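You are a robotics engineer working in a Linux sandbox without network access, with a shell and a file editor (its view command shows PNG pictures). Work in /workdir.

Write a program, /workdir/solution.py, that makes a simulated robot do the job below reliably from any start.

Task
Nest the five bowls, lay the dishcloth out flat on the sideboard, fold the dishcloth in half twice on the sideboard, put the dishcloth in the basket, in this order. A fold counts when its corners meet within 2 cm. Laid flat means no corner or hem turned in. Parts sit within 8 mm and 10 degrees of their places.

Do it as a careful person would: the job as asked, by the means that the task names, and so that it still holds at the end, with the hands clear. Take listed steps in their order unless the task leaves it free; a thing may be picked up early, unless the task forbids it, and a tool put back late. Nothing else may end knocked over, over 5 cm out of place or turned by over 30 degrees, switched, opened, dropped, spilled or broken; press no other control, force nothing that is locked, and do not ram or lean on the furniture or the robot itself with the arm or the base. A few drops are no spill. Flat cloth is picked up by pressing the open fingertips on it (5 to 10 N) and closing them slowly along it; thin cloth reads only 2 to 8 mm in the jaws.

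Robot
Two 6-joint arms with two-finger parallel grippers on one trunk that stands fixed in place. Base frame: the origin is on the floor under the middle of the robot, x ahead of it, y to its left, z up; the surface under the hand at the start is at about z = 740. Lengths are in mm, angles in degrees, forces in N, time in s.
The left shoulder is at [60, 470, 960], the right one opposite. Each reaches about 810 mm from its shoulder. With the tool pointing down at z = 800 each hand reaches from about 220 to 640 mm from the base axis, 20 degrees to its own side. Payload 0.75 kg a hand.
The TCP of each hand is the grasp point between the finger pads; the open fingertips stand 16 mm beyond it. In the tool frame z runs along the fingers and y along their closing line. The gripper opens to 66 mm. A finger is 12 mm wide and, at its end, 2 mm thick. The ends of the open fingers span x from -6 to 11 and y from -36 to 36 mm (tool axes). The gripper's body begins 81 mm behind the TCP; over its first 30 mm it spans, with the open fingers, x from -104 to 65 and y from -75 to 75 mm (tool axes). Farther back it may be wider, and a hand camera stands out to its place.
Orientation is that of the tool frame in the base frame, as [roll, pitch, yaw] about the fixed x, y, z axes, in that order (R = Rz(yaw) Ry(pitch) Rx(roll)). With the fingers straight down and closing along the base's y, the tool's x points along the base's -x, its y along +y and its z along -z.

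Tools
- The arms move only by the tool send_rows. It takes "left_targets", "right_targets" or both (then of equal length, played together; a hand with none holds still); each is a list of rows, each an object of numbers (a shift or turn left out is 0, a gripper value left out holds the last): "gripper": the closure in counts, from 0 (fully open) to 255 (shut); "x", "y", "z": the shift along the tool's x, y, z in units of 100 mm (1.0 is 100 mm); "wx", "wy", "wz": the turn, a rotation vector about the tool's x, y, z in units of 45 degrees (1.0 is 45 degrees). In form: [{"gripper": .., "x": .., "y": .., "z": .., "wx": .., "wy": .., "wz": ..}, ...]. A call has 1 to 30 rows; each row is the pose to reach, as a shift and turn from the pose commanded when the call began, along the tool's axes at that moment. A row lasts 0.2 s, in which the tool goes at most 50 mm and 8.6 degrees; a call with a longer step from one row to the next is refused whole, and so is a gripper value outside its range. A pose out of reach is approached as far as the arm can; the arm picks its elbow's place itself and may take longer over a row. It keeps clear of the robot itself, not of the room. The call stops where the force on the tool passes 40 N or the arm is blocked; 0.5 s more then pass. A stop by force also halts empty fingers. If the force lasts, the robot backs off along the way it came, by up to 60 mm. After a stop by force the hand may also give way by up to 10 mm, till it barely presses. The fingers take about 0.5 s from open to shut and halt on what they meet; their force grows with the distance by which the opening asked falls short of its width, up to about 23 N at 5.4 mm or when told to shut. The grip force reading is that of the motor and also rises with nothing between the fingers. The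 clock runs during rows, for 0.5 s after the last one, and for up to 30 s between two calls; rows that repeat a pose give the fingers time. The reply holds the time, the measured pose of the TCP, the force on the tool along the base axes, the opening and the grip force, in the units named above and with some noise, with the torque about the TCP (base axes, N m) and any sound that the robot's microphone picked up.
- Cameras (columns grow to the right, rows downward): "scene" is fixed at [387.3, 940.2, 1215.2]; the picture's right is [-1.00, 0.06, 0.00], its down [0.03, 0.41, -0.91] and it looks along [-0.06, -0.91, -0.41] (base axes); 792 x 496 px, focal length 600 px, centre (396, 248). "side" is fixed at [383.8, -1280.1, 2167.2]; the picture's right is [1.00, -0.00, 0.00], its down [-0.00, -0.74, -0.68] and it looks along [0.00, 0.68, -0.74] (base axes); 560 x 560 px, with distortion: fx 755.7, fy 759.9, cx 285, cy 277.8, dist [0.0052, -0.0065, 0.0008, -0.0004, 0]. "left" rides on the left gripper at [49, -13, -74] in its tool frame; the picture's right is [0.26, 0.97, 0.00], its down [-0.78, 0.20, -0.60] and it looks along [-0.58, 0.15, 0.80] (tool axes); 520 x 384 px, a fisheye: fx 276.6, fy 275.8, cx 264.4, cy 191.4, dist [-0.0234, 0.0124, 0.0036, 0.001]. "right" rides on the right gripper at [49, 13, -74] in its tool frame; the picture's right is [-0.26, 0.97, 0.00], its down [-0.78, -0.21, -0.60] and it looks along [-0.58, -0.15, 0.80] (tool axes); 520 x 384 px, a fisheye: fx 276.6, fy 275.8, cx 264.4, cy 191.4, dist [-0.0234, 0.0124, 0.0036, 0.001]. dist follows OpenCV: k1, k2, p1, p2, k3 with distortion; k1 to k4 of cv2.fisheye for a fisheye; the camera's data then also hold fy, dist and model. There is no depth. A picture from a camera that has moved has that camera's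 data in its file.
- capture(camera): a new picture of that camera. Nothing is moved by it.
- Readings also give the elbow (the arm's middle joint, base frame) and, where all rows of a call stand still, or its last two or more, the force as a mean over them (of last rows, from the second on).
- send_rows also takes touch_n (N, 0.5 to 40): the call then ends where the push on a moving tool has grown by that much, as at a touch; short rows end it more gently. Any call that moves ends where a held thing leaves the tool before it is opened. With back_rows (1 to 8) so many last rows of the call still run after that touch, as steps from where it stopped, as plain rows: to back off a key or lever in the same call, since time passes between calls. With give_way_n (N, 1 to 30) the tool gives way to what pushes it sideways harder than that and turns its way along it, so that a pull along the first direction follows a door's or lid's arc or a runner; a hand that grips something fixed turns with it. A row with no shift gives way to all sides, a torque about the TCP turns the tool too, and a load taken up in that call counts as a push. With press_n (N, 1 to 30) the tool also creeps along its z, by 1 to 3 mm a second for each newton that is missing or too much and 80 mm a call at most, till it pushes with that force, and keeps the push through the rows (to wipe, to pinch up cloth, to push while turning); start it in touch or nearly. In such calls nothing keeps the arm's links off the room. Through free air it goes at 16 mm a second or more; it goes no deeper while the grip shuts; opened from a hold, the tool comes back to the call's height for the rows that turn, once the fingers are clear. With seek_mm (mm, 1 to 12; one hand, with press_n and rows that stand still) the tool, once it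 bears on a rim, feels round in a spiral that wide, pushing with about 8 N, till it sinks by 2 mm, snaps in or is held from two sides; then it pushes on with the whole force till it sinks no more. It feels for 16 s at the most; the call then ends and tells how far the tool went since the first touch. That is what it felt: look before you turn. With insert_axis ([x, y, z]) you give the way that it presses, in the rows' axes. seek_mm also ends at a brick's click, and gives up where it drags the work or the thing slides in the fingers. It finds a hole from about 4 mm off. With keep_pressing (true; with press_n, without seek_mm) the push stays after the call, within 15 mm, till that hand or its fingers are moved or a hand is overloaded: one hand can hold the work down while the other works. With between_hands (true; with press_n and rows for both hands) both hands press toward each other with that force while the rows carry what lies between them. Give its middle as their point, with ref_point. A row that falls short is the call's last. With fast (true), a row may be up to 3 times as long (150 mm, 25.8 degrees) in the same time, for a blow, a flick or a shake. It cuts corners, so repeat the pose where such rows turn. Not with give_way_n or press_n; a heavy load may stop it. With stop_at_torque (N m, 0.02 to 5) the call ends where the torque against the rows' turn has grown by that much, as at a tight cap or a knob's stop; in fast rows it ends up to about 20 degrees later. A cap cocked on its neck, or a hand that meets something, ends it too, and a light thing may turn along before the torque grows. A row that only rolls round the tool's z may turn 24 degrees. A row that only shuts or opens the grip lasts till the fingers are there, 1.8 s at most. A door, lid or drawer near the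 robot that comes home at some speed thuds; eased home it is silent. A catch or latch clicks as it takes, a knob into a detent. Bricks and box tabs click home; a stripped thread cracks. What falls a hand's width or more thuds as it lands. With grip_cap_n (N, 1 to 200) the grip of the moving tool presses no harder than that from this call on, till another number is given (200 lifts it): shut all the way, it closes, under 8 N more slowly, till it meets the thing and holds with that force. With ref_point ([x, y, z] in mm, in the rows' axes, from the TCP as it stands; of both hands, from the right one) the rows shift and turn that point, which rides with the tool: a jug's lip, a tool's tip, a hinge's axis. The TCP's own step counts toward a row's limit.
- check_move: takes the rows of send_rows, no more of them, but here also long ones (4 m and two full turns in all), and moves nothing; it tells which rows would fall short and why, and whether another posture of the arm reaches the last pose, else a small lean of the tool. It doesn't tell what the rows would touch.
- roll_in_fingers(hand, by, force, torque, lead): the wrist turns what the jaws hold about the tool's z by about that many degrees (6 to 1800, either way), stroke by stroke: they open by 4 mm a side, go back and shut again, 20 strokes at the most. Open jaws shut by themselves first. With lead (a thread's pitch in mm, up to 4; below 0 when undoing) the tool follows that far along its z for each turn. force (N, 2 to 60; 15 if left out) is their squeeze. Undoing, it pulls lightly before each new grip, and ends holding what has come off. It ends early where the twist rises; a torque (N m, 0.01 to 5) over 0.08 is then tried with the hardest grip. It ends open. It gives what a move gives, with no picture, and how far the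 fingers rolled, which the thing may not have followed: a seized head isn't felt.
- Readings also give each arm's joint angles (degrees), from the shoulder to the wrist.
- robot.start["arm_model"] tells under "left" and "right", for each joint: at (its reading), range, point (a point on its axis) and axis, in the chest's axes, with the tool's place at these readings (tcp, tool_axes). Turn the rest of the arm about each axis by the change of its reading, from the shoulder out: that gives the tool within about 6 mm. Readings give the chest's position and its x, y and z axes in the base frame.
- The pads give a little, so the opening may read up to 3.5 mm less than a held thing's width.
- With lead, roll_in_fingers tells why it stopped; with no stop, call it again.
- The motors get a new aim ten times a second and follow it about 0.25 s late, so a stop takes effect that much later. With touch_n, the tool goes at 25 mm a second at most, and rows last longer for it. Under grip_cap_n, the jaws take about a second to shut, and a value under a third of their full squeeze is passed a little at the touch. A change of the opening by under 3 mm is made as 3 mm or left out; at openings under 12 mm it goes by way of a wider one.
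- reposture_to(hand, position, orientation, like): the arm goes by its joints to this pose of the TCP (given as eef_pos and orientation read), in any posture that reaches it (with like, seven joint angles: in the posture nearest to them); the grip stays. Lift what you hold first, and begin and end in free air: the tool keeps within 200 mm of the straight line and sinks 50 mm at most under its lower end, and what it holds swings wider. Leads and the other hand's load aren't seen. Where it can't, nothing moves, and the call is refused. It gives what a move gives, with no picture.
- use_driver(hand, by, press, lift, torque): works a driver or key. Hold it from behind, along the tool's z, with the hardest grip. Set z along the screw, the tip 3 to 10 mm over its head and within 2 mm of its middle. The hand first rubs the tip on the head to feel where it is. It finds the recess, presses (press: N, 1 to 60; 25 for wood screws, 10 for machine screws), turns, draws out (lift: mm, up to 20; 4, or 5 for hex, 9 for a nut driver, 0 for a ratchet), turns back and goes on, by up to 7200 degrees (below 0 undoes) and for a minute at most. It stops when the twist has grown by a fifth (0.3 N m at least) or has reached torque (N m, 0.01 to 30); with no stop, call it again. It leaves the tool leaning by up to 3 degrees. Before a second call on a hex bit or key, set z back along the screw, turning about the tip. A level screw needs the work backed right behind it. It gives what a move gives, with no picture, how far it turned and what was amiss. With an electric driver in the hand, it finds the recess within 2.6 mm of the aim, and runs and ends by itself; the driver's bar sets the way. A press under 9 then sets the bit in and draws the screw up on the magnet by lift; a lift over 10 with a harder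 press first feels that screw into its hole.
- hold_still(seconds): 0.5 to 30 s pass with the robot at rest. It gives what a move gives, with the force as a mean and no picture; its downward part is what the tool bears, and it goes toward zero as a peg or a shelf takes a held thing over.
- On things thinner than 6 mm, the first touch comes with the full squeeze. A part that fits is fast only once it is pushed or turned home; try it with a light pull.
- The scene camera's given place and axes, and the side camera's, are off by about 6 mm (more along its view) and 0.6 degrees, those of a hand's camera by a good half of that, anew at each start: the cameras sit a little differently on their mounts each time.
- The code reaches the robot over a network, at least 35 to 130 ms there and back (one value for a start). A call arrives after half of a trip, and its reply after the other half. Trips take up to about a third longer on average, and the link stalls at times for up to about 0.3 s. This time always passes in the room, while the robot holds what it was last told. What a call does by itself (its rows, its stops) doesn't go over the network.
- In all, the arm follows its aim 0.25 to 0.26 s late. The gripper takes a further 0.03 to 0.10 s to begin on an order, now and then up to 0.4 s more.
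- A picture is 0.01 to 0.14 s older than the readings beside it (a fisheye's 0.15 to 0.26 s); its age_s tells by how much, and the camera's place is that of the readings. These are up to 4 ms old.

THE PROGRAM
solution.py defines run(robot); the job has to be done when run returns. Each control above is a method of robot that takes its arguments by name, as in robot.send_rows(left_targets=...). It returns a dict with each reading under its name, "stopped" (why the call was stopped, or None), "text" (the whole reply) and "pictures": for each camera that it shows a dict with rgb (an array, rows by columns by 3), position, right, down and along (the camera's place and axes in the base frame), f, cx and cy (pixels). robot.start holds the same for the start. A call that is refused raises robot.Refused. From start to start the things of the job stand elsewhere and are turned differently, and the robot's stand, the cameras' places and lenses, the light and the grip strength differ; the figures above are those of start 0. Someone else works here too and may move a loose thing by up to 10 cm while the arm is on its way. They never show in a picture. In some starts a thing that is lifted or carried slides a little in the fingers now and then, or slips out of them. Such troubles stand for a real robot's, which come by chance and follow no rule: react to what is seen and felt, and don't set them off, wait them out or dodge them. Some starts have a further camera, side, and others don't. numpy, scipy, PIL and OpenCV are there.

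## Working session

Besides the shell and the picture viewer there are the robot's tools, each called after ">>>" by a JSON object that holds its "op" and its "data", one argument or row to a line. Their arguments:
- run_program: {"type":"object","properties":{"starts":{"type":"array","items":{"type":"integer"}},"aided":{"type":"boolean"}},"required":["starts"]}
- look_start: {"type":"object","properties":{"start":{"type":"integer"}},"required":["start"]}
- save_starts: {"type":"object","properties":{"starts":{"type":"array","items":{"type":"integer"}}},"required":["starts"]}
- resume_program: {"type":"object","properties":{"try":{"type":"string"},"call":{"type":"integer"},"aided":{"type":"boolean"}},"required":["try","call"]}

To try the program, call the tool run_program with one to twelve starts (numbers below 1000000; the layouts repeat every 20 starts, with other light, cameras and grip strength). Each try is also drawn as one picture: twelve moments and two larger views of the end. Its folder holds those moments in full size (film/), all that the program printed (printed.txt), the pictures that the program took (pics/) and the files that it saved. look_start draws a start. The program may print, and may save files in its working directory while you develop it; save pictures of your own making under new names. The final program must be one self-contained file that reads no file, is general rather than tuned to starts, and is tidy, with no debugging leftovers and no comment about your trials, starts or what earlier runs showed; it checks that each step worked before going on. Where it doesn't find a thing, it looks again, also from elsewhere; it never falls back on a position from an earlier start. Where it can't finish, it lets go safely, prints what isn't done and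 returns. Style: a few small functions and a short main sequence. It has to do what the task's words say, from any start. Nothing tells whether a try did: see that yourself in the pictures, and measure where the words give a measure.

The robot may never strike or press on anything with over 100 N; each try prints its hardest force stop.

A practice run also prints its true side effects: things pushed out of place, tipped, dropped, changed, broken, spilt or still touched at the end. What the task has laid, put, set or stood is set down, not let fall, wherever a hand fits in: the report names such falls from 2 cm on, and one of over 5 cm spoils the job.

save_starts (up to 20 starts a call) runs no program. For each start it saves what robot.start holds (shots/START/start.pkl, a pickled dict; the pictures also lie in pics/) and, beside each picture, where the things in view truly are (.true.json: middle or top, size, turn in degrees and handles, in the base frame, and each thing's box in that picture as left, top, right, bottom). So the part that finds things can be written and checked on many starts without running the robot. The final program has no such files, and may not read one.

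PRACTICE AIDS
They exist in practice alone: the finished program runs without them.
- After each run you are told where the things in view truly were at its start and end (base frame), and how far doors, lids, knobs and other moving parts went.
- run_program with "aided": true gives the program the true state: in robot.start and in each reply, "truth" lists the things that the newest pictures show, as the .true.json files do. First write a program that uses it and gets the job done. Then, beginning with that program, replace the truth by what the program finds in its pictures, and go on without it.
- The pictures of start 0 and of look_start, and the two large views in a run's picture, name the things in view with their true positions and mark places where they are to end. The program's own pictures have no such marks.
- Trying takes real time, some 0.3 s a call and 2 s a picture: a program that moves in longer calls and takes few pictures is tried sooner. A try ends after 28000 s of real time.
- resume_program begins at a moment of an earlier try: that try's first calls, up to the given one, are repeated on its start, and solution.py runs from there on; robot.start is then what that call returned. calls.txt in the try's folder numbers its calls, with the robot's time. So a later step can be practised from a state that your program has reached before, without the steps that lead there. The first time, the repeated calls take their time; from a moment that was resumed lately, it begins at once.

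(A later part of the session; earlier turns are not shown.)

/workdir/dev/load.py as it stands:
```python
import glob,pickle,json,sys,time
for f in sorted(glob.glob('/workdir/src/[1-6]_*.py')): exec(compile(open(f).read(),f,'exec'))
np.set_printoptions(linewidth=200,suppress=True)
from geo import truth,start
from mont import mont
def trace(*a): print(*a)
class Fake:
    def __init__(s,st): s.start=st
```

```bash
cd /workdir && cat src/6_cloth.py src/7_main.py dev/hook.py dev/n2.py
```

```text
# ---------------------------------------------------------------- laying the cloth flat

FLAT = at((420, 5))                           # middle of the cloth when it lies spread
OUTWARD = (135, -135, -45, 45)                # to its corners: near left, near right, far right, far left


def touching(point, yaw, lean, heading):
    """Pose in which the lower edge of the leaning fingertips is at the point's height."""
    return point + UP * 5.5 * np.sin(np.radians(abs(lean))), pointing(yaw, lean, heading)


def draw(body, corners):
    """Press a fingertip on each of the corners {index: place} and slide it to where it belongs."""
    starts, ends = {}, {}
    for index, corner in corners.items():
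        arm, out = body.left if OUTWARD[index] > 0 else body.right, level(OUTWARD[index])
        goal = FLAT + np.sign(out) * (BREADTH / 2, LENGTH / 2, 0) + 3 * out
        start, end = (at(point - 24 * out, 2) for point in (corner, goal))
        farthest = max(start, end, key=lambda point: apart(point, arm.points[0]))
        away = bearing(farthest - arm.points[0])
        lean = next((lean for lean in (0, 10, 20, 30) if arm.ease(touching(farthest, away, lean, away)) > 14), 35)
        starts[arm], ends[arm] = touching(start, away, lean, away), touching(end, away, lean, away)
        travel(body, arm, shifted(starts[arm], 45 * UP), clearance=55, width=12, rest=0)
    body.go(raised(starts, 14), speed=80, tolerance=1.5)
    body.go(raised(starts, 2), speed=40, rest=0)
    body.go(raised(starts, 0), press=6)
    body.go(raised(ends, 0), press=6, speed=40, rest=2)
    body.go(raised(ends, 70), speed=70, rest=0)


def raised(poses, height):
    """Routes that take the hands to so high over their poses."""
    return {arm: [shifted(pose, height * UP)] for arm, pose in poses.items()}


def lies_flat(corners, plans):
    """Whether the cloth is as long, broad and large as it can be, and where it was drawn to."""
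    sides = [apart(corners[i], corners[(i + 1) % 4]) for i in range(4)]
    area = np.any([plan.cloth for plan in plans], axis=0).sum() / (LENGTH * BREADTH)
    diagonals = [apart(corners[i], corners[i + 2]) for i in range(2)]
    trace("flat?", np.round(sides), np.round(diagonals), round(area, 3), truly(body=None))
    return (min(np.array(sides) - 2 * (LENGTH, BREADTH)) > -11 and area > 0.91
            and min(diagonals) > np.hypot(LENGTH, BREADTH) - 12 and apart(np.mean(corners, axis=0), FLAT) < 20)


def lay_flat(body):
    """Draw the corners out, singly and then against each other, till the cloth lies flat; its corners."""
    plan = find_cloth(body)
    corners = [plan.corner(heading) for heading in OUTWARD]
    for count, indices in enumerate([(2,), (3,), (0,)] + [(3, 1), (2, 0)] * 5):
        if count >= 6:
            corners, plans = map(list, zip(*[see_corner(body, *each) for each in zip(OUTWARD, corners)]))
            if lies_flat(corners, plans + [find_cloth(body)]):
                return corners
        else:
            for index in indices:
                corners[index], _ = see_corner(body, OUTWARD[index], corners[index])
        draw(body, {index: corners[index] for index in indices})
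        trace("drawn", indices, truly(body))
        for index in indices:
            corners[index] = FLAT + np.sign(level(OUTWARD[index])) * (BREADTH / 2, LENGTH / 2, 0)
    raise Unfinished("the dishcloth would not lie flat")


# ---------------------------------------------------------------- pinching it up

def roll_of(axes):
    """By how many degrees the fingers' closing line is off level."""
    return np.degrees(np.arcsin(axes[2, 1]))


def press_level(body, poses, force, free):
    """Bear down with a force beyond the free loads, rolling each hand till both its fingertips bear."""
    goals, push = dict(poses), dict.fromkeys(poses, 0.6 * force)
    for _ in range(6):
        commands = {}
        for arm, goal in goals.items():
            commands[arm], arm.aim, arm.lead = arm.commands_along([goal] * 2, push[arm])
        body.send(commands)
        rolls = {arm: roll_of(arm.pose[1]) for arm in poses}
        lacks = {arm: force - (arm.load - free[arm]) for arm in poses}
        if max(map(abs, rolls.values())) < 0.3 and max(lacks.values()) < 1:
            break
        for arm, (tip, axes) in goals.items():
            if abs(rolls[arm]) >= 0.3:
                goals[arm] = tip, turn(-rolls[arm] * unit(np.cross(axes[:, 1], UP))) @ axes
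            push[arm] += 0.7 * max(lacks[arm], 0)
    trace("press", [((arm.pose[0] - poses[arm][0]).round(1).tolist(), round(arm.load - free[arm], 1), round(rolls[arm], 2)) for arm in poses])


def ease_off(body, arms, height):
    """Raise pressing fingertips till they have truly risen by a small height."""
    starts = {arm: arm.pose[0][2] for arm in arms}
    goals = {arm: (at(arm.goal[0], starts[arm] - TOP + height), arm.goal[1]) for arm in arms}
    for _ in range(6):
        body.move(raised(goals, 0), speed=30)
        lacks = {arm: starts[arm] + height - arm.pose[0][2] for arm in arms}
        if max(lacks.values()) < 1.5:
            break
        goals = {arm: shifted(goals[arm], UP * lacks[arm] * (lacks[arm] >= 1.5)) for arm in arms}


def close_slowly(body, arms, width):
    """Close the fingers to an opening at 40 mm a second; False if the robot stopped that."""
    return body.fingers(arms, width, rows=max(2, round((max(arm.width for arm in arms) - width) / 8)))


def gather(body, poses, force=5, halfway=33):
    """Pinch up a ridge: press, close half way so that all layers buckle, ease off and shut."""
    arms = list(poses)
    body.go(raised(poses, 14), speed=80, tolerance=1.2)
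    body.go(raised(poses, 4), speed=30)
    free = {arm: arm.load for arm in arms}
    for _ in range(3):
        press_level(body, poses, force, free)
        close_slowly(body, arms, halfway)
        if max(arm.width for arm in arms) < halfway + 6:
            break
    trace("closed", [(arm.width, round(arm.load - free[arm], 1)) for arm in arms], truly(body))
    if halfway:
        ease_off(body, arms, 4)
        for _ in range(3):
            if close_slowly(body, arms, 0):
                break
    trace("shut", [arm.width for arm in arms], truly(body))
    if not all(arm.holding for arm in arms):
        raise Mishap("the fingers did not catch the dishcloth")


def release(body, arms):
    """Open the fingers a little and draw them back along themselves."""
    body.fingers(arms, 18)
    body.go({arm: [shifted(arm.goal, -55 * arm.goal[1][:, 2])] for arm in arms}, speed=60, rest=0)


# ---------------------------------------------------------------- folding it

STRIP = at((352, -50))                        # where the hands lay down the first crease
QUARTER = at((435, -10))                      # and the second


def hem_grip(body, arm, near, far):
    """Hover over the middle of the hem between two corners; the pose for pinching it there."""
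    along = bearing(far - near)
    inward = along - 90 * arm.side
    middle = (near + far) / 2 + 19 * level(inward)
    travel(body, arm, shifted(touching(middle, inward - 11, 8, inward - 11), 45 * UP), 60, width=41, rest=2)
    view = body.look(arm)
    hem, border = Plan(view, body).edge(middle, inward + 180), nearest_border(view, middle, along)
    trace("hem", arm.name, round(apart(hem, middle), 1), None if border is None else (border - middle).round(1), truly(body))
    if abs(apart(hem, middle) - 19) > 14:
        raise Mishap("the dishcloth is no longer where it was laid")
    spot = (middle if border is None else border) + (19 - apart(hem, middle)) * level(inward)
    return touching(at(spot, 2), inward - 11, 8, inward - 11)


def fold_once(body, corners):
    """Lift the cloth by the middles of its short hems, so that it hangs in half, and lay it down."""
    poses = {body.right: hem_grip(body, body.right, corners[1], corners[2]),
             body.left: hem_grip(body, body.left, corners[0], corners[3])}
    gather(body, poses, 9, 0)
    left, right = (poses[arm][0] for arm in body.arms)

    def station(middle, height, roll):
        return {arm: (at(middle + [0, arm.side * (apart(left, right) / 2 + 1.5), 0], height),
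                      turn([0, -roll, 0]) @ pointing(-90 * arm.side, 8, -90 * arm.side)) for arm in body.arms}

    carry(body, [station((left + right) / 2, 150, 0), station(STRIP + [150, 0, 0], 145, 10)], tolerance=2.5)
    body.robot.hold_still(seconds=1)
    trace("hang", truly(body))
    carry(body, [station(STRIP + [ahead, 0, 0], height, roll) for ahead, height, roll in (
        (145, 130, 12), (115, 110, 15), (62, 68, 25), (18, 24, 32), (0, 10, 32))], speed=60)
    trace("low", [(arm.pose[0] - arm.goal[0]).round(1).tolist() for arm in body.arms], truly(body))
    release(body, body.arms)


def strip_grips(body):
    """Look the once folded cloth over; the poses for pinching its middle line with both hands."""
    left, right = (see_corner(body, 45 * side, STRIP + [130, side * LENGTH / 2, 0])[0] for side in (1, -1))
    heading = bearing(left - right) - 90
    middle = at((left + right) / 2 - 55 * level(heading), 4)
    plan = Plan(overlook(body, body.right, middle, 220), body)
    hem = plan.edge(middle, heading)
    breadth = apart(hem, plan.edge(middle, heading + 180))
    trace("FOLD1", round(apart(left, right)), round(breadth), round(heading, 1), truly(body))
    if abs(apart(left, right) - LENGTH) > 25 or abs(breadth - BREADTH / 2) > 25:
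        raise Mishap("the first fold did not come out even")
    poses = {}
    for arm, inside, lean in ((body.right, 22, 3), (body.left, 112, 33)):
        spot = hem - inside * level(heading)
        border = nearest_border(plan.view, spot, heading + 90)
        trace("border", None if border is None else (border - spot).round(1))
        poses[arm] = touching((spot if border is None else border) + 5 * level(heading), heading, lean, heading)
    return poses


def fold_again(body):
    """Lift the strip by its middle line, turn it and draw it back on over the front edge."""
    left, right = body.arms
    poses = strip_grips(body)
    travel(body, right, shifted(poses[right], 30 * UP), clearance=60, width=OPEN)
    travel(body, left, shifted(poses[left], np.array([0, 130, 40])), clearance=60, width=OPEN, rest=0)
    body.go({left: [shifted(poses[left], 30 * UP)]}, speed=90)
    gather(body, poses)
    near, far = poses[left][0], poses[right][0]
    middle, facing = (near + far) / 2, bearing(far - near)

    def station(xy, height, heading, left_lean, right_lean, roll=0):
        reach = (apart(near, far) / 2 + 1.5) * level(heading)
        return {arm: (at(xy, height) - arm.side * reach, turn([0, roll, 0]) @ pointing(heading, lean, heading))
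                for arm, lean in ((left, left_lean), (right, right_lean))}

    x, y, gap = *QUARTER[:2], body.front - 19
    carry(body, [station(middle, 30, facing, 33, 3), station(middle - [10, 0, 0], 100, facing, 33, 3),
                 station(middle - [20, 0, 0], 195, facing - 10, 33, 0), station((370, y - 25), 195, -45, 30, -10),
                 station((320, y - 10), 195, -70, 28, -20), station((gap, y), 195, -90, 25, -22)], tolerance=2.5)
    body.robot.hold_still(seconds=1)
    trace("hang", truly(body))
    carry(body, [station((ahead, y), height, -90, 25, -22, roll) for ahead, height, roll in (
        (gap, 125, 0), (290, 75, 15), (340, 35, 24), (x - 15, 14, 24), (x, 11, 24))], speed=60)
    trace("low", [(arm.pose[0] - arm.goal[0]).round(1).tolist() for arm in body.arms], truly(body))
    release(body, body.arms)


# ---------------------------------------------------------------- putting it in the basket

def quarter_outline(body, point, height):
    """Plan of the twice folded cloth near a point, and its middle, if its outline is a tidy quarter."""
    plan = Plan(overlook(body, body.right, point - [20, 10, 0], 280), body, height)
    if len(plan.points) < 5000:
        raise Mishap("the folded dishcloth is not where it was laid")
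    middle, sides, angle = cv2.minAreaRect(plan.points.astype(np.float32))
    trace("QUARTER", np.round(middle), np.round(sides), round(angle), len(plan.points), truly(body))
    if abs(np.sort(sides) - (BREADTH / 2, LENGTH / 2)).max() > 30:
        raise Mishap("the second fold did not come out even")
    return plan, at(middle)


def crease_pose(point, heading, roll=0, lean=15):
    """Pose of the right hand with its fingers closing across a crease that faces a heading."""
    return point, turn(roll * level(heading + 90)) @ pointing(heading + 90, lean, heading + 90)


def take_quarter(body):
    """Pin the quarter behind its crease with one finger and scoop the crease up to it with the other."""
    arm = body.right
    plan, middle = quarter_outline(body, QUARTER - [70, 0, 0], 5)
    plan = Plan(plan.view, body, 20)
    ends = [plan.edge(middle + [0, y, 0], 0) for y in (-35, 15)]
    heading = np.clip(bearing(ends[1] - ends[0]) - 90, -15, 15)
    crease = (ends[0] + ends[1]) / 2
    trace("crease", crease.round(), round(heading, 1))
    start, end = (crease_pose(at(crease - inside * level(heading), 7), heading, 3) for inside in (6, 27))
    travel(body, arm, shifted(start, 45 * UP), clearance=70, width=52, rest=0)
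    body.go({arm: [shifted(start, 18 * UP)]}, speed=60, tolerance=1.5)
    body.go({arm: [shifted(start, 4 * UP)]}, speed=40, rest=0)
    body.go({arm: [start]}, press=3, rest=2)
    shares = np.linspace(0, 1, 7)[1:]
    commands, arm.aim, arm.lead = arm.commands_along([between(start, end, share) for share in shares], 3)
    body.send({arm: commands}, list(52 - 42 * shares))
    body.fingers([arm], 0, rows=2)
    trace("shut", arm.width, truly(body))
    if not arm.holding:
        raise Mishap("the fingers did not catch the dishcloth")
    return heading


def put_in_basket(body):
    """Swing the quarter round on the sideboard and draw it, crease first, over the basket's rim."""
    arm = body.right
    basket, turned = find_basket(body)
    facing = take_quarter(body)
    heading = turned - 90
    start, lane = at(arm.pose[0]), basket - 10 * level(turned)
    entry = lane - 150 * level(heading) + 25 * level(turned)
    swing = heading - 6 - facing
    pivot = (start + entry) / 2 + np.cross(UP, entry - start) / (2 * np.tan(np.radians(swing / 2)))
    stations = [crease_pose(at(pivot + turn(share * swing * UP) @ (start - pivot), height), facing + share * swing)
                for share, height in ((0.08, 20), (0.25, 35), (0.5, 50), (0.75, 70), (1, 78))]
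    stations += [crease_pose(at(lane + ahead * level(heading) + aside * level(turned), height), heading, 0, lean)
                 for ahead, aside, height, lean in ((-70, 16, 78, 10), (0, 8, 68, 10), (45, 2, 35, 5), (66, 0, 14, 0))]
    carry(body, [{arm: pose} for pose in stations[:-1]], speed=50, tolerance=3)
    carry(body, [{arm: stations[-1]}], speed=50)
    trace("low", (arm.pose[0] - arm.goal[0]).round(1), truly(body))
    release(body, [arm])
    _, middle = quarter_outline(body, basket, 12)
    if apart(middle, basket) > 35:
        raise Unfinished("the dishcloth is not wholly in the basket")


# ---------------------------------------------------------------- the job

def do_job(body):
    for arm in body.arms:
        body.begin(arm)
    calibrate(body, body.bowls, survey(body))
    trace([arm.offset.round(1).tolist() for arm in body.arms], round(body.front, 1), round(body.wall, 1))
    nest_bowls(body)
    make_room(body)
    checkpoint(body, "slid")
    corners = lay_flat(body)
    checkpoint(body, "flat", corners)
    fold_once(body, corners)
    checkpoint(body, "fold1")
    fold_again(body)
    checkpoint(body, "fold2")
    put_in_basket(body)


def run(robot):
    body = Body(robot)
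    try:
        do_job(body)
    except (Unfinished, robot.Refused) as why:
        trace("UNFINISHED", why)
        print(f"Not done: {why}.")
    let_go(body, body.arms)

# ---- development hook
import pickle, os, sys, traceback, time, re
_LOG=[]; _T=[0.0]; _B=[0]; _TR=open('trace.txt','w'); _TAP=[None]; _VIEWS=[]; _CMD=[]
np.set_printoptions(linewidth=200,suppress=True)
def trace(*a): a=(str(a[0]),)+a[1:]; print('%.0f #%d'%(_T[0],len(_LOG)+_B[0]),re.sub(r'np\.(?:float|int)\d+\(([^)]*)\)',r'\1',' '.join(map(str,a))),file=_TR,flush=True); a[0] in V.get('shots',()) and _TAP[0].capture(camera='scene')
class Tap:
    def __init__(s,robot): s.robot=robot; s.start=robot.start; s.Refused=robot.Refused; s.truth=robot.start.get('truth'); _TAP[0]=s; s.cloth=None
    def __getattr__(s,n):
        def f(**k):
            r=getattr(s.robot,n)(**k)
            _T[0]=r.get('t',_T[0]); s.truth=r.get('truth',s.truth)
            s.cloth=next((t for t in s.truth or [] if t['name']=='dishcloth'),s.cloth)
            _LOG.append((n,{a:b for a,b in k.items() if 'targets' not in a},{a:b for a,b in r.items() if a!='pictures'}))
            if r.get('stopped') or n!='capture':
                extra=[l for l in r['text'].split('\n') if not l.startswith(('t:','left_','right_','chest')) and 'joints allow' not in l and not l.startswith('stops so far') and 'mean' not in l]
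                if extra: trace('!!',n,' | '.join(extra)[:200])
            return r
        return f
def truly(body=None,point=None):
    t=_TAP[0].cloth
    if t is None: return ''
    T=np.array(t['own_corners'])
    if point is not None:
        i=np.linalg.norm(T[:,:2]-point[:2],axis=1).argmin(); return 'err%d %s'%(i,(point-T[i])[:2].round().astype(int).tolist())
    spread=max(np.linalg.norm(p-q) for p in T for q in T); I=lambda x:np.round(x).astype(int).tolist()
    if spread<90: s='SPREAD %.1f at %s %s'%(spread,I(T.mean(0)),I(T-T.mean(0)))
    elif max(np.linalg.norm(T[3]-T[0]),np.linalg.norm(T[2]-T[1]))<90: s='GAPS %s %s NL %s NR %s'%(I(T[3]-T[0]),I(T[2]-T[1]),I(T[0]),I(T[1]))
    else: s=str(I(T))
    return '| %s top %d open %.2f'%(s,t['top_z'],t['lies_open'])
_look=Body.look
def _look2(self,arm):
    v=_look(self,arm); _VIEWS.append((len(_LOG),arm.name,v.joints,v.width,v.eye,v.axes,v.tool)); return v
Body.look=_look2
def scene(body): body.robot.capture(camera='scene')
def checkpoint(body,name,*things):
    st=dict(call=len(_LOG)+_B[0],arms=[dict(a.__dict__) for a in body.arms],front=body.front,wall=body.wall,bowls=[b.place for b in body.bowls],things=things)
    pickle.dump(st,open(name+'.pkl','wb')); trace('checkpoint',name,truly())
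def restore(robot,path):
    st=pickle.load(open(path,'rb')); body=Body.__new__(Body); body.robot=robot
    body.arms=tuple(Arm.__new__(Arm) for _ in range(2)); body.left,body.right=body.arms
    for a,d in zip(body.arms,st['arms']): a.__dict__.update(d)
    body.front,body.wall=st['front'],st['wall']; _B[0]=st['call']; body.bowls=bowl_set()
    for b,p in zip(body.bowls,st['bowls']): b.place=p
    return body,st['things']
_send=Body.send
def _send2(self,commands,grip=None,**o):
    r=_send(self,commands,grip,**o)
    for a in commands: _CMD.append((len(_LOG)+_B[0],a.name,a.command,a.aim,a.joints,a.force,a.width))
    return r
Body.send=_send2
main=run
def run(robot):
    try:
        vary(robot); main(Tap(robot))
    except Exception:
        trace(traceback.format_exc()[-900:]); print(traceback.format_exc()[-300:])
    pickle.dump((_LOG,_VIEWS),open('log.pkl','wb')); pickle.dump(_CMD,open('cmd.pkl','wb'))
def lot(robot,n): return int(robot.start['pictures']['scene']['rgb'].astype(int).sum())%n if 'scene' in robot.start.get('pictures',{}) else 0
V={}
def here(): return int(os.getcwd().split('start')[-1].split('_')[0].split('/')[0])
def resumed(robot,batch,name):
    trace(os.getcwd(),time.time()); return restore(robot,'/workdir/runs/%s_start%d/%s.pkl'%(batch,here(),name))
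def vary(robot): V['shots']=('arch','shut','up','hang','low')
def ruck(body, spot, heading, span=46, stroke=24, force=4):
    poses={arm:touching(spot+arm.side*span*level(heading+90),heading+90*arm.side,39,heading-90*arm.side) for arm in body.arms}
    for arm in (body.right,body.left):
        travel(body,arm,shifted(poses[arm],np.array([0,20*arm.side,45])),clearance=60,width=OPEN,rest=0)
    body.go(raised(poses,14),speed=80,tolerance=1.2)
    body.go(raised(poses,4),speed=30)
    free={arm:arm.load for arm in body.arms}
    press_level(body,poses,force,free)
    body.go({arm:[shifted(arm.goal,-arm.side*stroke*level(heading+90))] for arm in body.arms},press=force*0.7,speed=25,rest=2)
    trace('arch',[((arm.pose[0]-spot).round(1).tolist(),round(arm.load-free[arm],1),round(roll_of(arm.pose[1]),2)) for arm in body.arms],truly(body))
    body.look(body.left); body.look(body.right)
    body.go({arm:[shifted(arm.goal,UP*12),shifted(arm.goal,np.array([0,25*arm.side,60]))] for arm in body.arms},speed=60,rest=0)
def main(robot):
    body,_=resumed(robot,'070','fold1')
    left,right=body.arms
    poses=strip_grips(body)
    far,near=poses[right][0],poses[left][0]
    heading=0
    spot=at(far-[38,0,0],4)
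    ruck(body,spot,heading)
    travel(body,left,(at((360,150),100),pointing(0,30,0)),rest=0)
    overlook(body,right,spot,200)
    trace('arch',truly(body))
    P={right:(at(far,11),turn([12,0,0])@pointing(0,0,0)),left:(at((near[0],far[1]),12),turn([-12,0,0])@pointing(0,35,0))}
    travel(body,right,shifted(P[right],45*UP),clearance=70,width=60)
    body.go({left:[shifted(P[left],np.array([0,100,60])),shifted(P[left],45*UP)]},speed=90,width=60)
    body.go(raised(P,0),speed=50,tolerance=1.5)
    close_slowly(body,body.arms,0)
    trace('shut',[a.width for a in body.arms],truly(body))
    body.look(left); body.look(right)
    near,far=P[left][0],P[right][0]
    middle,facing=(near+far)/2,bearing(far-near)
    def station(xy, height, heading, left_lean, right_lean, roll=0, spread=0):
        reach = (apart(near, far) / 2 + 1.5) * level(heading)
        return {arm: (at(xy, height) - arm.side * reach, turn([0, roll, 0]) @ turn(-arm.side*spread*level(heading)) @ pointing(heading, lean, heading))
                for arm, lean in ((left, left_lean), (right, right_lean))}
    x, y, gap = *QUARTER[:2], body.front - 19
    carry(body,[station(middle,30,facing,35,0,0,12),station(middle-[10,0,0],90,facing,35,0,0,12)])
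    trace('up',truly(body))
    carry(body,[station(middle - [40, 0, 0], 180, facing - 15, 33, -2,0,9), station((360, y - 25), 180, -45, 30, -10,0,5),
                 station((320, y - 10), 180, -70, 28, -20), station((gap, y), 180, -90, 26, -24)], tolerance=2.5)
    body.robot.hold_still(seconds=1)
    trace("hang", truly(body))
    carry(body, [station((ahead, y), height, -90, 26, -24, roll) for ahead, height, roll in (
        (gap, 115, 0), (290, 70, 15), (340, 35, 24), (x - 25, 14, 24), (x-10, 11, 24))], speed=60)
    trace("low", truly(body))
    release(body, body.arms)
    checkpoint(body,'fold2')
    travel(body,left,(at((360,200),150),pointing()),rest=0)
    overlook(body,right,at((370,-10)),260)
    trace('low',time.time())
```

```bash
cd /workdir && cat src/5_cloth_view.py; cat dev/show.sh dev/sum.sh dev/crop.py dev/mont.py; ls runs | tail -8; ls runs/072_start115 runs/072_start115/pics | head -60; cut -c1-260 runs/072_start115/trace.txt; cut -c1-260 runs/071_start122/trace.txt
```

```text
# ---------------------------------------------------------------- seeing the cloth and the basket

LENGTH, BREADTH = 360.0, 280.0                # of the cloth
BASKET = np.array([271.0, 221.0, 43.0])       # its rim's length, breadth and height
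CHECK = 20.0                                  # side of the cloth's checks; it creases along their borders


def nearest_border(view, point, heading):
    """The border between checks that passes a point most closely, across a heading; None if unclear."""
    along, aside = np.meshgrid(np.arange(-40, 40.0), np.arange(-14, 15.0, 2))
    hidden = view.hidden().astype(np.float32)
    redness = np.log((view.rgb[..., 0] + 5) / (view.rgb[..., 1] + 5))
    best = 0.0
    for slant in np.arange(-0.3, 0.31, 0.06):
        pixels = view.pixels(point + (along + slant * aside)[..., None] * level(heading)
                             + aside[..., None] * level(heading + 90))
        weight = (1 - sample(hidden, pixels)) * np.cos(along * np.pi / 82)
        values = sample(redness, pixels)
        values -= (values * weight).sum(1, keepdims=True) / (weight.sum(1, keepdims=True) + 1e-6)
        wave = (values * weight * np.exp(1j * np.pi * along / CHECK)).sum()
        clarity = abs(wave) / np.sqrt((values ** 2 * weight).sum() * weight.sum() + 1e-6)
        if clarity > best:
            best, offset = clarity, (np.angle(wave) / np.pi * CHECK) % CHECK - CHECK / 2
    return point + offset * level(heading) if best > 0.4 else None


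class Plan:
    """A view laid out on a level over the sideboard, a pixel to the mm, and the cloth in it."""
    LOW, SIZE = np.array([200, -560]), (480, 1000)

    def __init__(self, view, body, height=3.0):
        self.view, self.height = view, height
        xy = np.moveaxis(np.indices(self.SIZE), 0, -1) + self.LOW
        pixels = view.pixels(np.dstack([xy, np.full(self.SIZE, TOP + height)]))
        self.seen = sample((~view.hidden()).astype(np.float32), pixels) > 0.9
        logs = np.log(sample(view.rgb, pixels) + 4)
        self.redness, self.warmth = logs[..., 0] - logs[..., 1], logs[..., 1] - logs[..., 2]
        board = self.seen & (xy[..., 0] > body.front + 3) & (xy[..., 0] < body.wall - 3)
        for bowl_height in (0, 50):
            spots = xy + (view.eye[:2] - xy) * (bowl_height - height) / (view.eye[2] - TOP - height)
            board &= np.linalg.norm(spots - body.bowls[0].place[:2], axis=-1) > 62
        checks = shrink(board & (self.redness - self.warmth > 0.36), 2)
        self.cloth = np.zeros(self.SIZE, bool)
        if checks.sum() > 500:
            cool = board & (self.warmth < np.median(self.warmth[checks]) + 0.14)
            near = cv2.distanceTransform((~checks).astype(np.uint8), cv2.DIST_L2, 3) < 42
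            _, labels = cv2.connectedComponents(grow(shrink(cool & near, 2), 2).astype(np.uint8))
            self.cloth = (np.bincount(labels[checks], minlength=labels.max() + 1) > 200)[labels] & (labels > 0)
        self.points = np.argwhere(self.cloth) + self.LOW

    def probe(self, image, points):
        return sample(image.astype(np.float32), np.atleast_2d(points[..., :2] - self.LOW)[..., ::-1])

    def shows(self, point):
        """Whether all is in view for some way round a point."""
        return self.probe(shrink(self.seen, 8), point[None, None]).item() > 0.5

    def edge(self, point, heading):
        """Where the cloth ends on the way from a point of it toward a heading."""
        along, aside = np.meshgrid(np.arange(0, 220.0), np.arange(-12, 13.0, 3))
        band = point + along[..., None] * level(heading) + aside[..., None] * level(heading + 90)
        return point + np.median(self.probe(self.cloth, band).sum(1)) * level(heading)

    def corner(self, heading):
        """The cloth's outermost point toward a heading."""
        reach = self.points @ level(heading)[:2]
        return at(self.points[reach > reach.max() - 2].mean(0) + 2 * level(heading)[:2], self.height)

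    def basket(self):
        """Middle and heading of the basket, whose wicker is yellower than the wood; None if not seen."""
        yellowness = cv2.GaussianBlur(self.warmth - self.redness, (0, 0), 1.5)
        bare = self.seen & ~grow(self.cloth, 4)
        wood, wicker = np.percentile(yellowness[bare & (self.warmth > 0.25)], (15, 90))
        votes = np.clip(3 * (yellowness - wood) / (wicker - wood + 1e-6) - 1.3, -1, 1) * bare
        best, found = 0.3, None
        for heading in range(-20, 21, 2):
            outline = cv2.boxPoints(((150, 170), tuple(BASKET[1::-1]), -heading)) * 16
            stencil = cv2.fillPoly(np.zeros((340, 300), np.float32), [outline.astype(np.int32)], 1, shift=4)
            scores = cv2.matchTemplate(votes.astype(np.float32), stencil / stencil.sum(), cv2.TM_CCORR)
            if scores.max() > best:
                best = scores.max()
                found = at(self.LOW + np.unravel_index(scores.argmax(), scores.shape) + (170, 150)), heading
        return found


def find_cloth(body):
    """A plan that shows the cloth, from over the middle of the sideboard or else from its ends."""
    for arm, xy in ((body.right, (410, -50)), (body.left, (410, 150)), (body.right, (410, -280))):
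        plan = Plan(overlook(body, arm, at(xy), 360), body)
        if len(plan.points) > 5000:
            return plan
    raise Unfinished("the dishcloth was not found")


def see_corner(body, heading, guess):
    """The cloth's corner toward a heading, looked at from over it, and the plan that shows it."""
    for _ in range(4):
        plan = Plan(overlook(body, body.left if heading > 0 else body.right, guess, 260), body)
        corner = (plan if len(plan.points) > 2000 else find_cloth(body)).corner(heading)
        trace("corner", heading, guess[:2].round(), corner[:2].round(), plan.shows(corner), truly(body, corner))
        if plan.shows(corner) and apart(corner, guess) < 70:
            return corner, plan
        guess = corner
    raise Mishap("a corner of the dishcloth could not be seen")


def find_basket(body):
    """Middle and heading of the basket, looked at from over it."""
    point = at((440, -330))
    for other in (at((440, -220)), at((380, -400)), at((500, -330)), point):
        found = Plan(overlook(body, body.right, point - [25, 0, 0], 310), body, BASKET[2]).basket()
        trace("basket", found)
        if found and apart(found[0], point) < 50:
            return found
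        point = found[0] if found else other
    raise Unfinished("the basket was not found")


cd /workdir; date; d=$(ls -d runs/$1_*|head -1); cat $d/trace.txt | cut -c1-260; rm -f v/a.jpg v/b.jpg
python3 dev/crop.py v/b.jpg 4 200 130 320 270 1.3 $d/pics/*scene.png; python3 dev/mont.py v/c.jpg 4 416 $(ls $d/pics/*.png | grep -v scene | tail -${2:-4})
python3 -c "
import cv2,numpy as np
a,b=cv2.imread('v/b.jpg'),cv2.imread('v/c.jpg'); w=max(a.shape[1],b.shape[1])
cv2.imwrite('v/a.jpg',np.vstack([np.pad(i,((0,0),(0,w-i.shape[1]),(0,0))) for i in (a,b)]))"
cd /workdir; for d in $(ls -d runs/$1_* | sort -V); do echo "== $d"; grep -E "$2" $d/trace.txt | cut -c1-${3:-190}; done
import sys,cv2,numpy as np,os
# crop.py out cols x y w h k files...
out,cols,x,y,w,h=sys.argv[1],*map(int,sys.argv[2:7]); k=float(sys.argv[7]); L=[]
for f in sys.argv[8:]:
    im=cv2.resize(cv2.imread(f)[y:y+h,x:x+w],None,fx=k,fy=k,interpolation=cv2.INTER_CUBIC)
    im=(255*(im/255.)**0.75).astype(np.uint8)
    cv2.putText(im,os.path.basename(f)[:-4],(5,16),0,0.5,(0,255,255),1); L.append(im)
while len(L)%cols: L.append(L[0]*0)
cv2.imwrite(out,np.vstack([np.hstack(L[i:i+cols]) for i in range(0,len(L),cols)]),[cv2.IMWRITE_JPEG_QUALITY,92])
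import sys,cv2,numpy as np,os
def mont(ims,out,cols=3,w=520):
    L=[]
    for im,name in ims:
        im=cv2.resize(im,(w,int(im.shape[0]*w/im.shape[1])),interpolation=cv2.INTER_AREA if im.shape[1]>w else cv2.INTER_CUBIC)
        cv2.putText(im,name,(8,20),0,0.55,(0,255,255),2); L.append(im)
    h=max(i.shape[0] for i in L)
    L=[np.vstack([i,np.zeros((h-i.shape[0],w,3),np.uint8)]) for i in L]
    while len(L)%cols: L.append(L[0]*0)
    cv2.imwrite(out,np.vstack([np.hstack(L[i:i+cols]) for i in range(0,len(L),cols)]),[cv2.IMWRITE_JPEG_QUALITY,92])
if __name__=='__main__':
    out,cols,w=sys.argv[1],int(sys.argv[2]),int(sys.argv[3])
    mont([(cv2.imread(f),os.path.basename(f)[:-4]) for f in sys.argv[4:]],out,cols,w)
070_start118
070_start119
070_start120
070_start121
070_start122
070_start123
071_start122
072_start115
runs/072_start115:
calls.txt
cmd.pkl
film
film.png
fold2.pkl
log.pkl
pics
printed.txt
solution.py
trace.txt

runs/072_start115/pics:
289_left.json
289_left.png
291_right.json
291_right.png
294_right.json
294_right.png
308_scene.json
308_scene.png
309_left.json
309_left.png
310_right.json
310_right.png
315_right.json
315_right.png
316_scene.json
316_scene.png
327_scene.json
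327_scene.png
328_left.json
328_left.png
329_right.json
329_right.png
332_scene.json
332_scene.png
340_scene.json
340_scene.png
346_scene.json
346_scene.png
352_right.json
352_right.png
353_scene.json
353_scene.png
0 #0 /workdir/runs/072_start115 1798250954.6819308
366 #251 corner 45 [482. 130.] [479. 134.] True err3 [-1, 2]
371 #253 corner -45 [ 482. -230.] [ 474. -225.] True err1 [-1, 0]
375 #256 FOLD1 358 144 -0.8 | GAPS [6, -3, 1] [2, 3, 1] NL [474, 135, 741] NR [475, -225, 741] top 757 open 0.51
375 #256 border [0.  2.5 0. ]
375 #256 border [-0.  -3.4  0. ]
392 #267 press [([2.8, 0.7, 0.2], 3.6, -0.14), ([3.7, 6.6, 17.6], 4.8, 0.12)]
394 #268 arch [([3.2, 23.7, 3.9], 2.3, -0.24), ([1.2, -24.5, 3.9], -5.2, -1.49)] | GAPS [6, -3, 1] [2, 3, 1] NL [477, 112, 741] NR [485, -226, 741] top 759 open 0.49
406 #276 arch | GAPS [6, -3, 1] [2, 2, 1] NL [477, 112, 741] NR [483, -232, 741] top 757 open 0.49
436 #286 shut [5.5, 2.8] | GAPS [-4, -3, 2] [1, 3, 1] NL [469, 98, 741] NR [504, -220, 741] top 760 open 0.46
440 #291 up | GAPS [-3, -3, 2] [2, 3, 1] NL [454, 70, 741] NR [492, -198, 741] top 823 open 0.39
451 #299 hang | [[270, 68, 741], [220, 89, 687], [226, -84, 747], [245, -46, 781]] top 938 open 0.14
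460 #305 low | [[228, 80, 741], [215, 124, 741], [254, -94, 741], [295, -40, 741]] top 773 open 0.40
463 #308 checkpoint fold2 | [[228, 80, 741], [216, 124, 737], [254, -94, 741], [295, -40, 741]] top 773 open 0.41
472 #312 low 1798251254.7311578
0 #0 /workdir/runs/071_start122 1798250217.4736147
339 #236 corner 45 [482. 130.] [472. 133.] True err0 [0, -2]
343 #238 corner -45 [ 482. -230.] [ 471. -230.] True err1 [0, -5]
347 #241 FOLD1 363 144 -0.3 | GAPS [1, 0, 2] [2, 3, 1] NL [472, 135, 741] NR [471, -225, 741] top 757 open 0.51
347 #241 border [0.  2.2 0. ]
347 #241 border [-0.  -4.3  0. ]
366 #253 press [([1.4, -0.5, 0.5], 5.6, -0.21), ([3.0, 10.8, 18.2], 4.7, 0.28)]
368 #254 !! send_rows stopped in row 7 (right hand): the force on the tool passed its limit at 40 N (the readings are from after the stop); the commanded pose is now the measured one
368 #254 Traceback (most recent call last):
  File "solution.py", line 1335, in run
    vary(robot); main(Tap(robot))
                 ~~~~^^^^^^^^^^^^
  File "solution.py", line 1364, in main
    ruck(body,spot,heading)
    ~~~~^^^^^^^^^^^^^^^^^^^
  File "solution.py", line 1353, in ruck
    body.go({arm:[shifted(arm.goal,-arm.side*stroke*level(heading+90))] for arm in body.arms},press=force*0.7,speed=25,rest=2)
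    ~~~~~~~^^^^^^^^^^^^^^^^^^^^^^^^^^^^^^^^^^^^^^^^^^^^^^^^^^^^^^^^^^^^^^^^^^^^^^^^^^^^^^^^^^^^^^^^^^^^^^^^^^^^^^^^^^^^^^^^^^^
  File "solution.py", line 269, in go
    raise Mishap("an arm was stopped on its way")
<run_path>.Mishap: an arm was stopped on its way
```

```bash
cd /workdir && sh dev/show.sh 072 8 >/dev/null; echo ok
```

```text
ok
```

View /workdir/v/a.jpg

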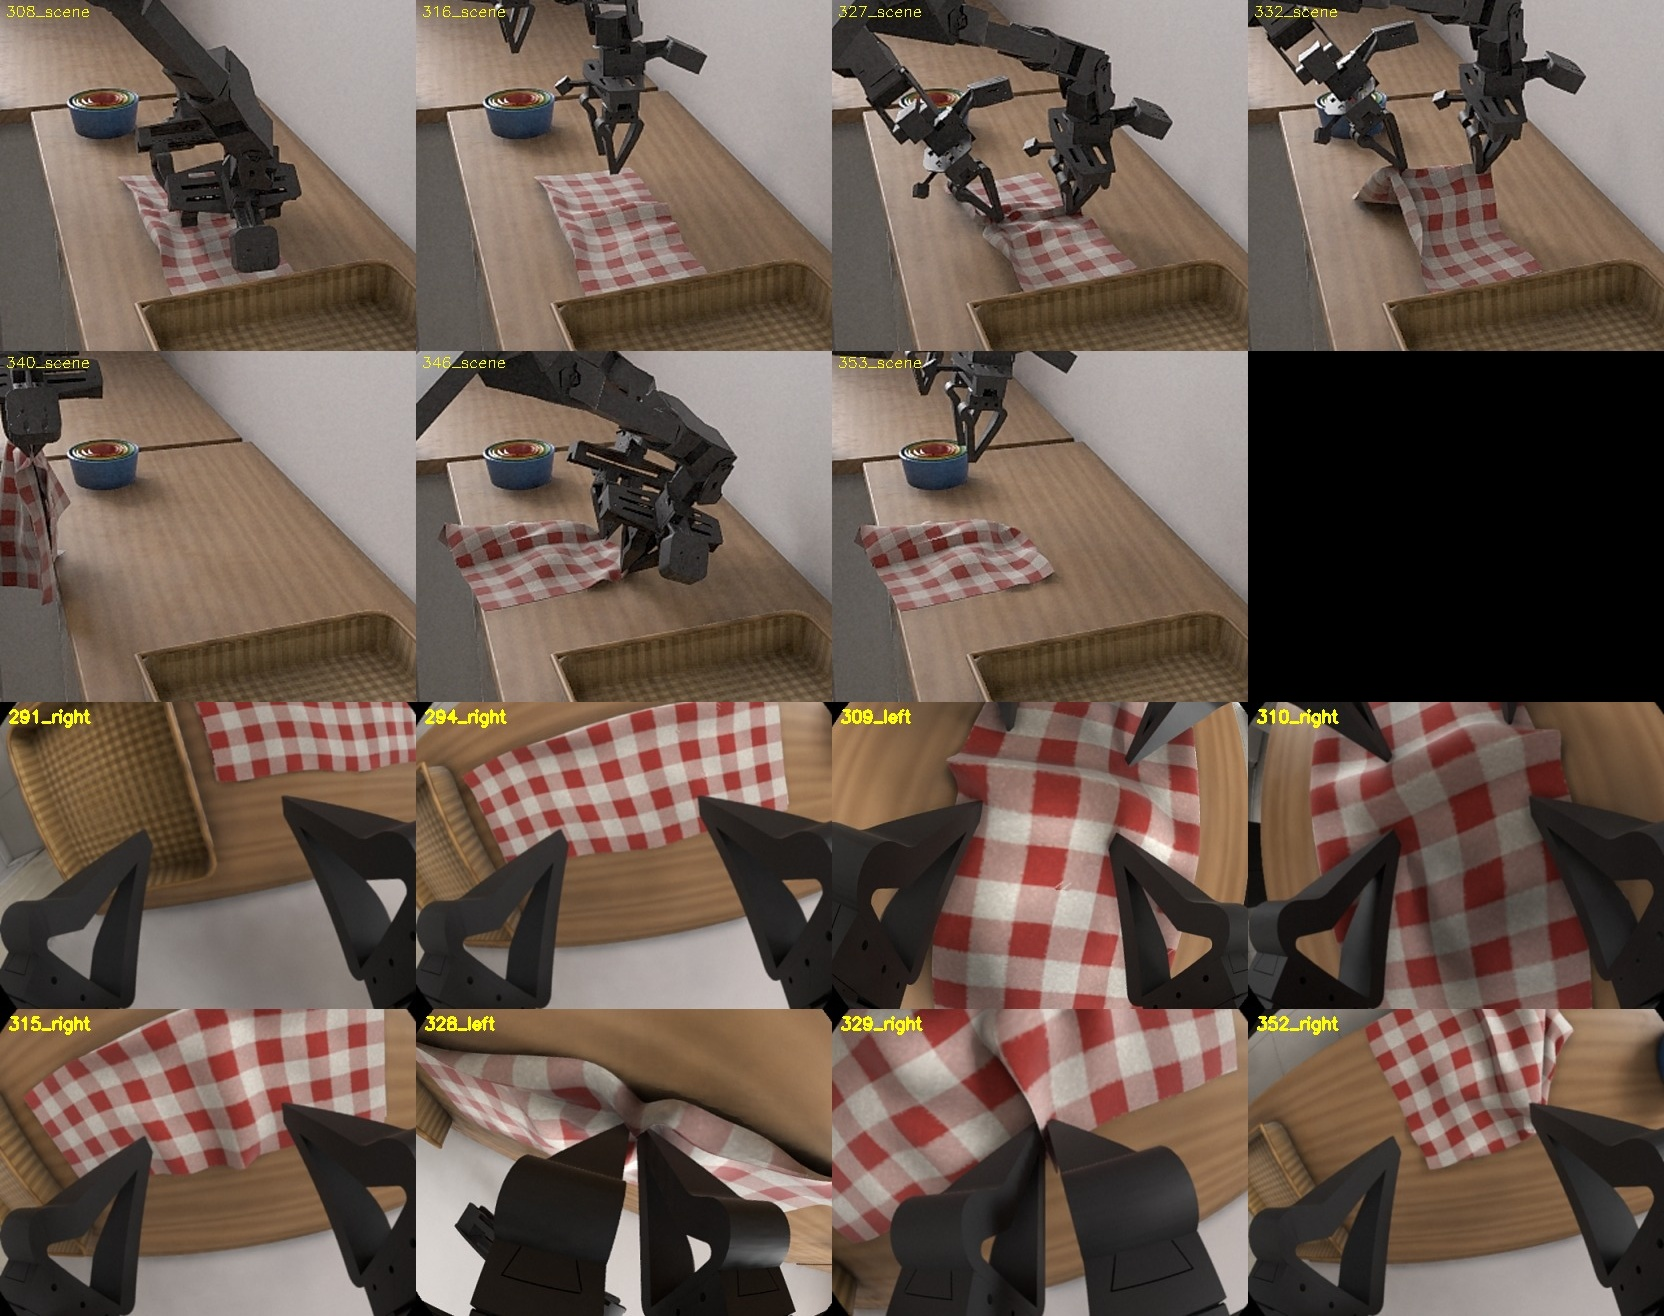

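```bash
cd /workdir; sed -n '/FOLD1 3/,$p' runs/070_start123/trace.txt | cut -c1-250; for r in 058 062 065; do echo == $r; cut -c1-230 runs/${r}_start18/trace.txt | tail -9; done; cat dev/col.py | head -60
```

```text
383 #268 FOLD1 360 157 0.0 | GAPS [4, -2, 1] [2, -1, 2] NL [472, 133, 741] NR [472, -226, 741] top 757 open 0.54
383 #269 border [-0.   1.4  0. ]
383 #269 border [ 0.  -3.3  0. ]
392 #275 press [([-0.4, -1.4, -1.4], 6.0, -0.05), ([0.3, -0.7, -2.3], 4.6, -0.28)]
394 #276 closed [(32.4, 8.3), (33.4, 5.5)] | GAPS [3, -3, 1] [3, 0, 2] NL [475, 115, 741] NR [493, -205, 741] top 760 open 0.49
402 #281 shut [2.8, 2.8] | GAPS [4, -4, 1] [2, 0, 2] NL [477, 115, 741] NR [478, -204, 741] top 768 open 0.46
407 #284 !! send_rows left hand out of reach, approached as far as the arm can: row 5 (row 5: the arm would meet the other arm; short by 8.0 mm and 1.0 degrees)
418 #291 hang | SPREAD 25.4 at [228, -59, 776] [[4, -2, -6], [-1, 8, -3], [-13, 2, 2], [10, -7, 8]] top 955 open 0.08
427 #297 low [[-5.9, -5.9, 4.7], [1.0, -0.3, 4.8]] | SPREAD 15.2 at [285, -75, 744] [[-5, -2, 0], [-3, 3, 1], [0, -5, 2], [9, 3, -3]] top 775 open 0.24
430 #300 checkpoint fold2 | SPREAD 14.2 at [286, -75, 744] [[-5, -2, 0], [-4, 3, 1], [0, -5, 2], [8, 3, -3]] top 771 open 0.27
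434 #302 basket (array([ 437., -356.,  740.]), 0)
441 #305 QUARTER [365.  -5.] [198. 146.] 3 25052 | SPREAD 14.2 at [286, -75, 744] [[-5, -2, 0], [-4, 3, 1], [0, -5, 2], [8, 3, -3]] top 771 open 0.27
441 #306 crease [451. -15. 740.] 12.4
453 #313 !! send_rows stopped in row 6 (right hand): the held thing left the tool; the commanded pose is now the measured one
454 #314 shut 3.6 | SPREAD 24.7 at [294, -90, 744] [[-10, -1, 0], [-8, 4, 1], [12, -9, 1], [6, 5, -3]] top 773 open 0.25
472 #325 low [0.8 2.2 3.5] | SPREAD 33.4 at [370, -275, 746] [[2, 9, 0], [6, 5, 2], [-17, -17, 0], [9, 4, -2]] top 777 open 0.26
479 #330 QUARTER [ 437. -351.] [154. 183.] 7 22687 | SPREAD 30.5 at [370, -274, 746] [[2, 8, 1], [6, 5, 2], [-16, -14, -1], [10, 2, -1]] top 771 open 0.28
== 058
358 #245 checkpoint up
363 #246 hang spread 32.8 mean [ 550. -170.  764.] [[4, -8, -5], [6, 6, -5], [-22, 2, 8], [10, 0, 1]] 943.0 0.1
365 #249 base spread 53.8 mean [ 546. -170.  741.] [[11, -10, 0], [7, 9, 0], [-35, 5, 0], [18, -4, 0]] 899.0 0.13
368 #251 mid spread 36.0 mean [ 549. -173.  741.] [[8, -9, 0], [1, 14, 0], [-23, -2, 0], [13, -3, 1]] 836.0 0.22
371 #253 low spread 26.2 mean [ 504. -176.  742.] [[8, -8, -1], [2, 14, -1], [-16, -4, -1], [6, -2, 2]] 780.0 0.27
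371 #253 low ('r', [349.5, -110.4, 755.9], [-0.5, -0.4, -0.1], [1.8, 1.6, 2.9], 2.8)
376 #258 released spread 26.9 mean [ 504. -176.  742.] [[8, -8, -1], [3, 14, -1], [-17, -4, -1], [6, -2, 2]] 779.0 0.28
380 #261 [[326.0, -174.0, 741.0], [512.0, -185.0, 741.0], [513.0, -50.0, 749.0], [344.0, -43.0, 742.0]]
380 #261 checkpoint fold2
== 062
365 #247 hang spread 33.9 mean [ 220. -168.  772.] [[2, -6, -6], [5, 8, -4], [-19, 0, 10], [13, -2, 0]] 952.0 0.08
368 #249 down spread 32.9 mean [ 209. -166.  673.] [[2, -10, -5], [6, 6, -5], [-20, 2, 10], [11, 2, -1]] 852.0 0.08
371 #251 edge spread 30.7 mean [ 233. -175.  653.] [[3, -8, -4], [2, 13, -5], [-14, -6, 13], [10, 0, -3]] 799.0 0.13
374 #253 mid spread 28.2 mean [ 238. -171.  743.] [[-4, -5, 0], [-5, 14, 0], [8, -11, 1], [0, 3, -2]] 798.0 0.24
376 #255 low spread 28.7 mean [ 306. -173.  743.] [[-4, -6, 0], [-6, 14, 1], [8, -11, 1], [0, 3, -2]] 797.0 0.24
376 #255 low ('r', [458.6, -108.1, 759.2], [-1.4, 1.9, 3.2], [-10.0, -7.1, 5.5], 3.2)
381 #259 released spread 28.7 mean [ 306. -173.  743.] [[-3, -6, 1], [-5, 14, 1], [9, -11, 1], [0, 3, -2]] 794.0 0.26
385 #262 [[304.0, -39.0, 747.0], [303.0, -179.0, 744.0], [485.0, -181.0, 744.0], [445.0, -41.0, 750.0]]
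385 #262 checkpoint fold2
== 065
362 #243  ('l', [355.1, -41.5, 935.5], [2.3, 0.7, 0.5], [3.1, -7.3, -0.6], 2.0) ('r', [445.1, -52.5, 938.1], [-0.2, 0.9, 3.1], [-6.1, -7.1, -2.1], 2.8)
367 #245 hang spread 25.5 mean [224. -64. 785.] [[6, -1, -6], [0, 8, -2], [-16, -3, 2], [10, -4, 7]] 962.0 0.09
367 #245  ('l', [234.2, 33.5, 944.4], [2.2, -3.1, 9.4], [3.5, -8.2, 0.3], 2.0) ('r', [233.0, -56.5, 940.1], [1.0, 0.1, 5.1], [4.1, 9.1, -0.8], 2.8)
370 #247 edge spread 38.8 mean [244. -44. 677.] [[8, 6, -6], [-10, 3, -4], [-15, -15, 0], [17, 5, 9]] 841.0 0.14
375 #249 low spread 16.3 mean [283. -65. 744.] [[-6, 2, 0], [-3, 5, 0], [3, -10, 2], [7, 2, -2]] 775.0 0.25
375 #249  ('l', [438.1, 33.9, 757.9], [3.1, -2.7, 6.9], [-8.7, 4.6, 2.5], 2.0) ('r', [437.2, -54.3, 756.8], [2.2, 2.3, 5.8], [-10.4, -5.9, 1.9], 2.8)
377 #252 released spread 16.3 mean [283. -65. 744.] [[-6, 2, 0], [-3, 5, 0], [3, -10, 2], [7, 2, -2]] 772.0 0.27
385 #256 [[275.0, 62.0, 747.0], [286.0, -75.0, 746.0], [459.0, -73.0, 748.0], [441.0, 66.0, 751.0]]
385 #256 checkpoint fold2
from load import *
import pickle, itertools
from scipy.spatial import cKDTree
def restore_arms(path='/workdir/runs/020_start18/moved.pkl'):
    st=pickle.load(open(path,'rb')); arms=[Arm.__new__(Arm) for _ in range(2)]
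    for a,d in zip(arms,st['arms']): a.__dict__.update(d); a.offset=a.offset*0
    return arms
def box(x,y,z,s=12):
    g=[np.linspace(a,b,max(2,int(abs(b-a)/s)+1)) for a,b in (x,y,z)]
    P=np.array(list(itertools.product(*g))); on=sum(((P[:,i]==g[i][0])|(P[:,i]==g[i][-1])) for i in range(3))>0
    return P[on]
def handpts(w=4):
    P=[box((-37,37),(-75,75),(-65,-105)),box((-106,-37),(-24,24),(-92,-140)),box((37,67),(-28,28),(-60,-100))]
    P.append(np.array([(40*np.cos(t),40*np.sin(t),z) for t in np.arange(0,6.28,.35) for z in range(-105,-230,-12)]))
    for z in range(16,-60,-8):
        k=(16-z)/70; P.append(box((-2-15*k,10+20*k),(-w/2-2-28*k,w/2+2+28*k),(z,z-.1)))
    return np.vstack(P)-TIP
H=handpts()
def pts(pose,w=None): return pose[0]+(H if w is None else handpts(w)-0)@pose[1].T
def gap(p,q): return cKDTree(pts(p)).query(pts(q))[0].min()
def standgap(p):
    P=pts(p); d=np.hypot(np.maximum(P[:,0]-190,0),np.maximum(abs(P[:,2]-867)-13,0)); return d.min()
def low(p): return pts(p)[:-1][np.linalg.norm(H[:-1],axis=1)>70][:,2].min()-TOP

body=Body.__new__(Body); body.arms=tuple(restore_arms()); body.left,body.right=body.arms; body.front,body.wall=250.7,642.6
```

```bash
cd /workdir && ls runs/070_start123/pics | tail -24 | grep png; ls runs/065_start18/pics | grep png; cat dev/t4.py | head -50; python3 -c "import mujoco" 2>&1 | tail -1; nproc; which gcc cc g++ clang; python3 -c "import numba" 2>&1 | tail -1
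```

```text
301_left.png
303_right.png
306_right.png
307_scene.png
331_scene.png
337_scene.png
341_right.png
344_right.png
345_scene.png
366_scene.png
370_right.png
371_scene.png
236_right.png
237_right.png
247_scene.png
249_scene.png
253_left.png
254_right.png
255_scene.png
256_right.png
259_right.png
275_left.png
276_right.png
279_left.png
280_right.png
281_scene.png
283_scene.png
285_scene.png
287_scene.png
289_scene.png
294_right.png
295_scene.png
from col import *
L,R=body.arms
def show(tag,pl,pr,wl=66,wr=66):
    g=cKDTree(pts(pl,wl)).query(pts(pr,wr))[0].min()
    print(tag,'gap %.0f'%g,'easeL %.0f easeR %.0f'%(L.ease(pl),R.ease(pr)),'low %.0f %.0f'%(low(pl),low(pr)),'stand %.0f %.0f'%(standgap(pl),standgap(pr)),L.posture(pl).round()[3:])
yc=-45
for pr,rr in ((3,0),(10,0),(10,10)):
  for pl,rl in ((25,0),(30,0),(35,0),(28,12)):
    PL=at((365,yc),7),turn([-rl,0,0])@pointing(180,pl,0); PR=at((455,yc),7),turn([rr,0,0])@pointing(0,pr,0)
    show('grip R%d/%d L%d/%d'%(pr,rr,pl,rl),PL,PR,60,60)
for yaw in (90,-90):
  for pl,rl in ((20,20),(30,20),(20,35),(30,35)):
    PL=at((345,yc),7),turn([-rl,0,0])@pointing(yaw,pl,0); PR=at((455,yc),7),pointing(0,10,0)
    show('flange yaw %d L%d/%d'%(yaw,pl,rl),PL,PR,40,60)
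for z in (30,100,195):
  for x in (455,430,400):
    print(z,x,[round(R.ease((at((x,yc),z),pointing(0,p,0)))) for p in (0,10,20)],[round(L.ease((at((x-90,yc),z),pointing(180,p,0)))) for p in (15,25,35)])
2
ModuleNotFoundError: No module named 'numba'which: no gcc in (/usr/local/sbin:/usr/local/bin:/usr/sbin:/usr/bin:/sbin:/bin)
which: no cc in (/usr/local/sbin:/usr/local/bin:/usr/sbin:/usr/bin:/sbin:/bin)
which: no g++ in (/usr/local/sbin:/usr/local/bin:/usr/sbin:/usr/bin:/sbin:/bin)
which: no clang in (/usr/local/sbin:/usr/local/bin:/usr/sbin:/usr/bin:/sbin:/bin)
```

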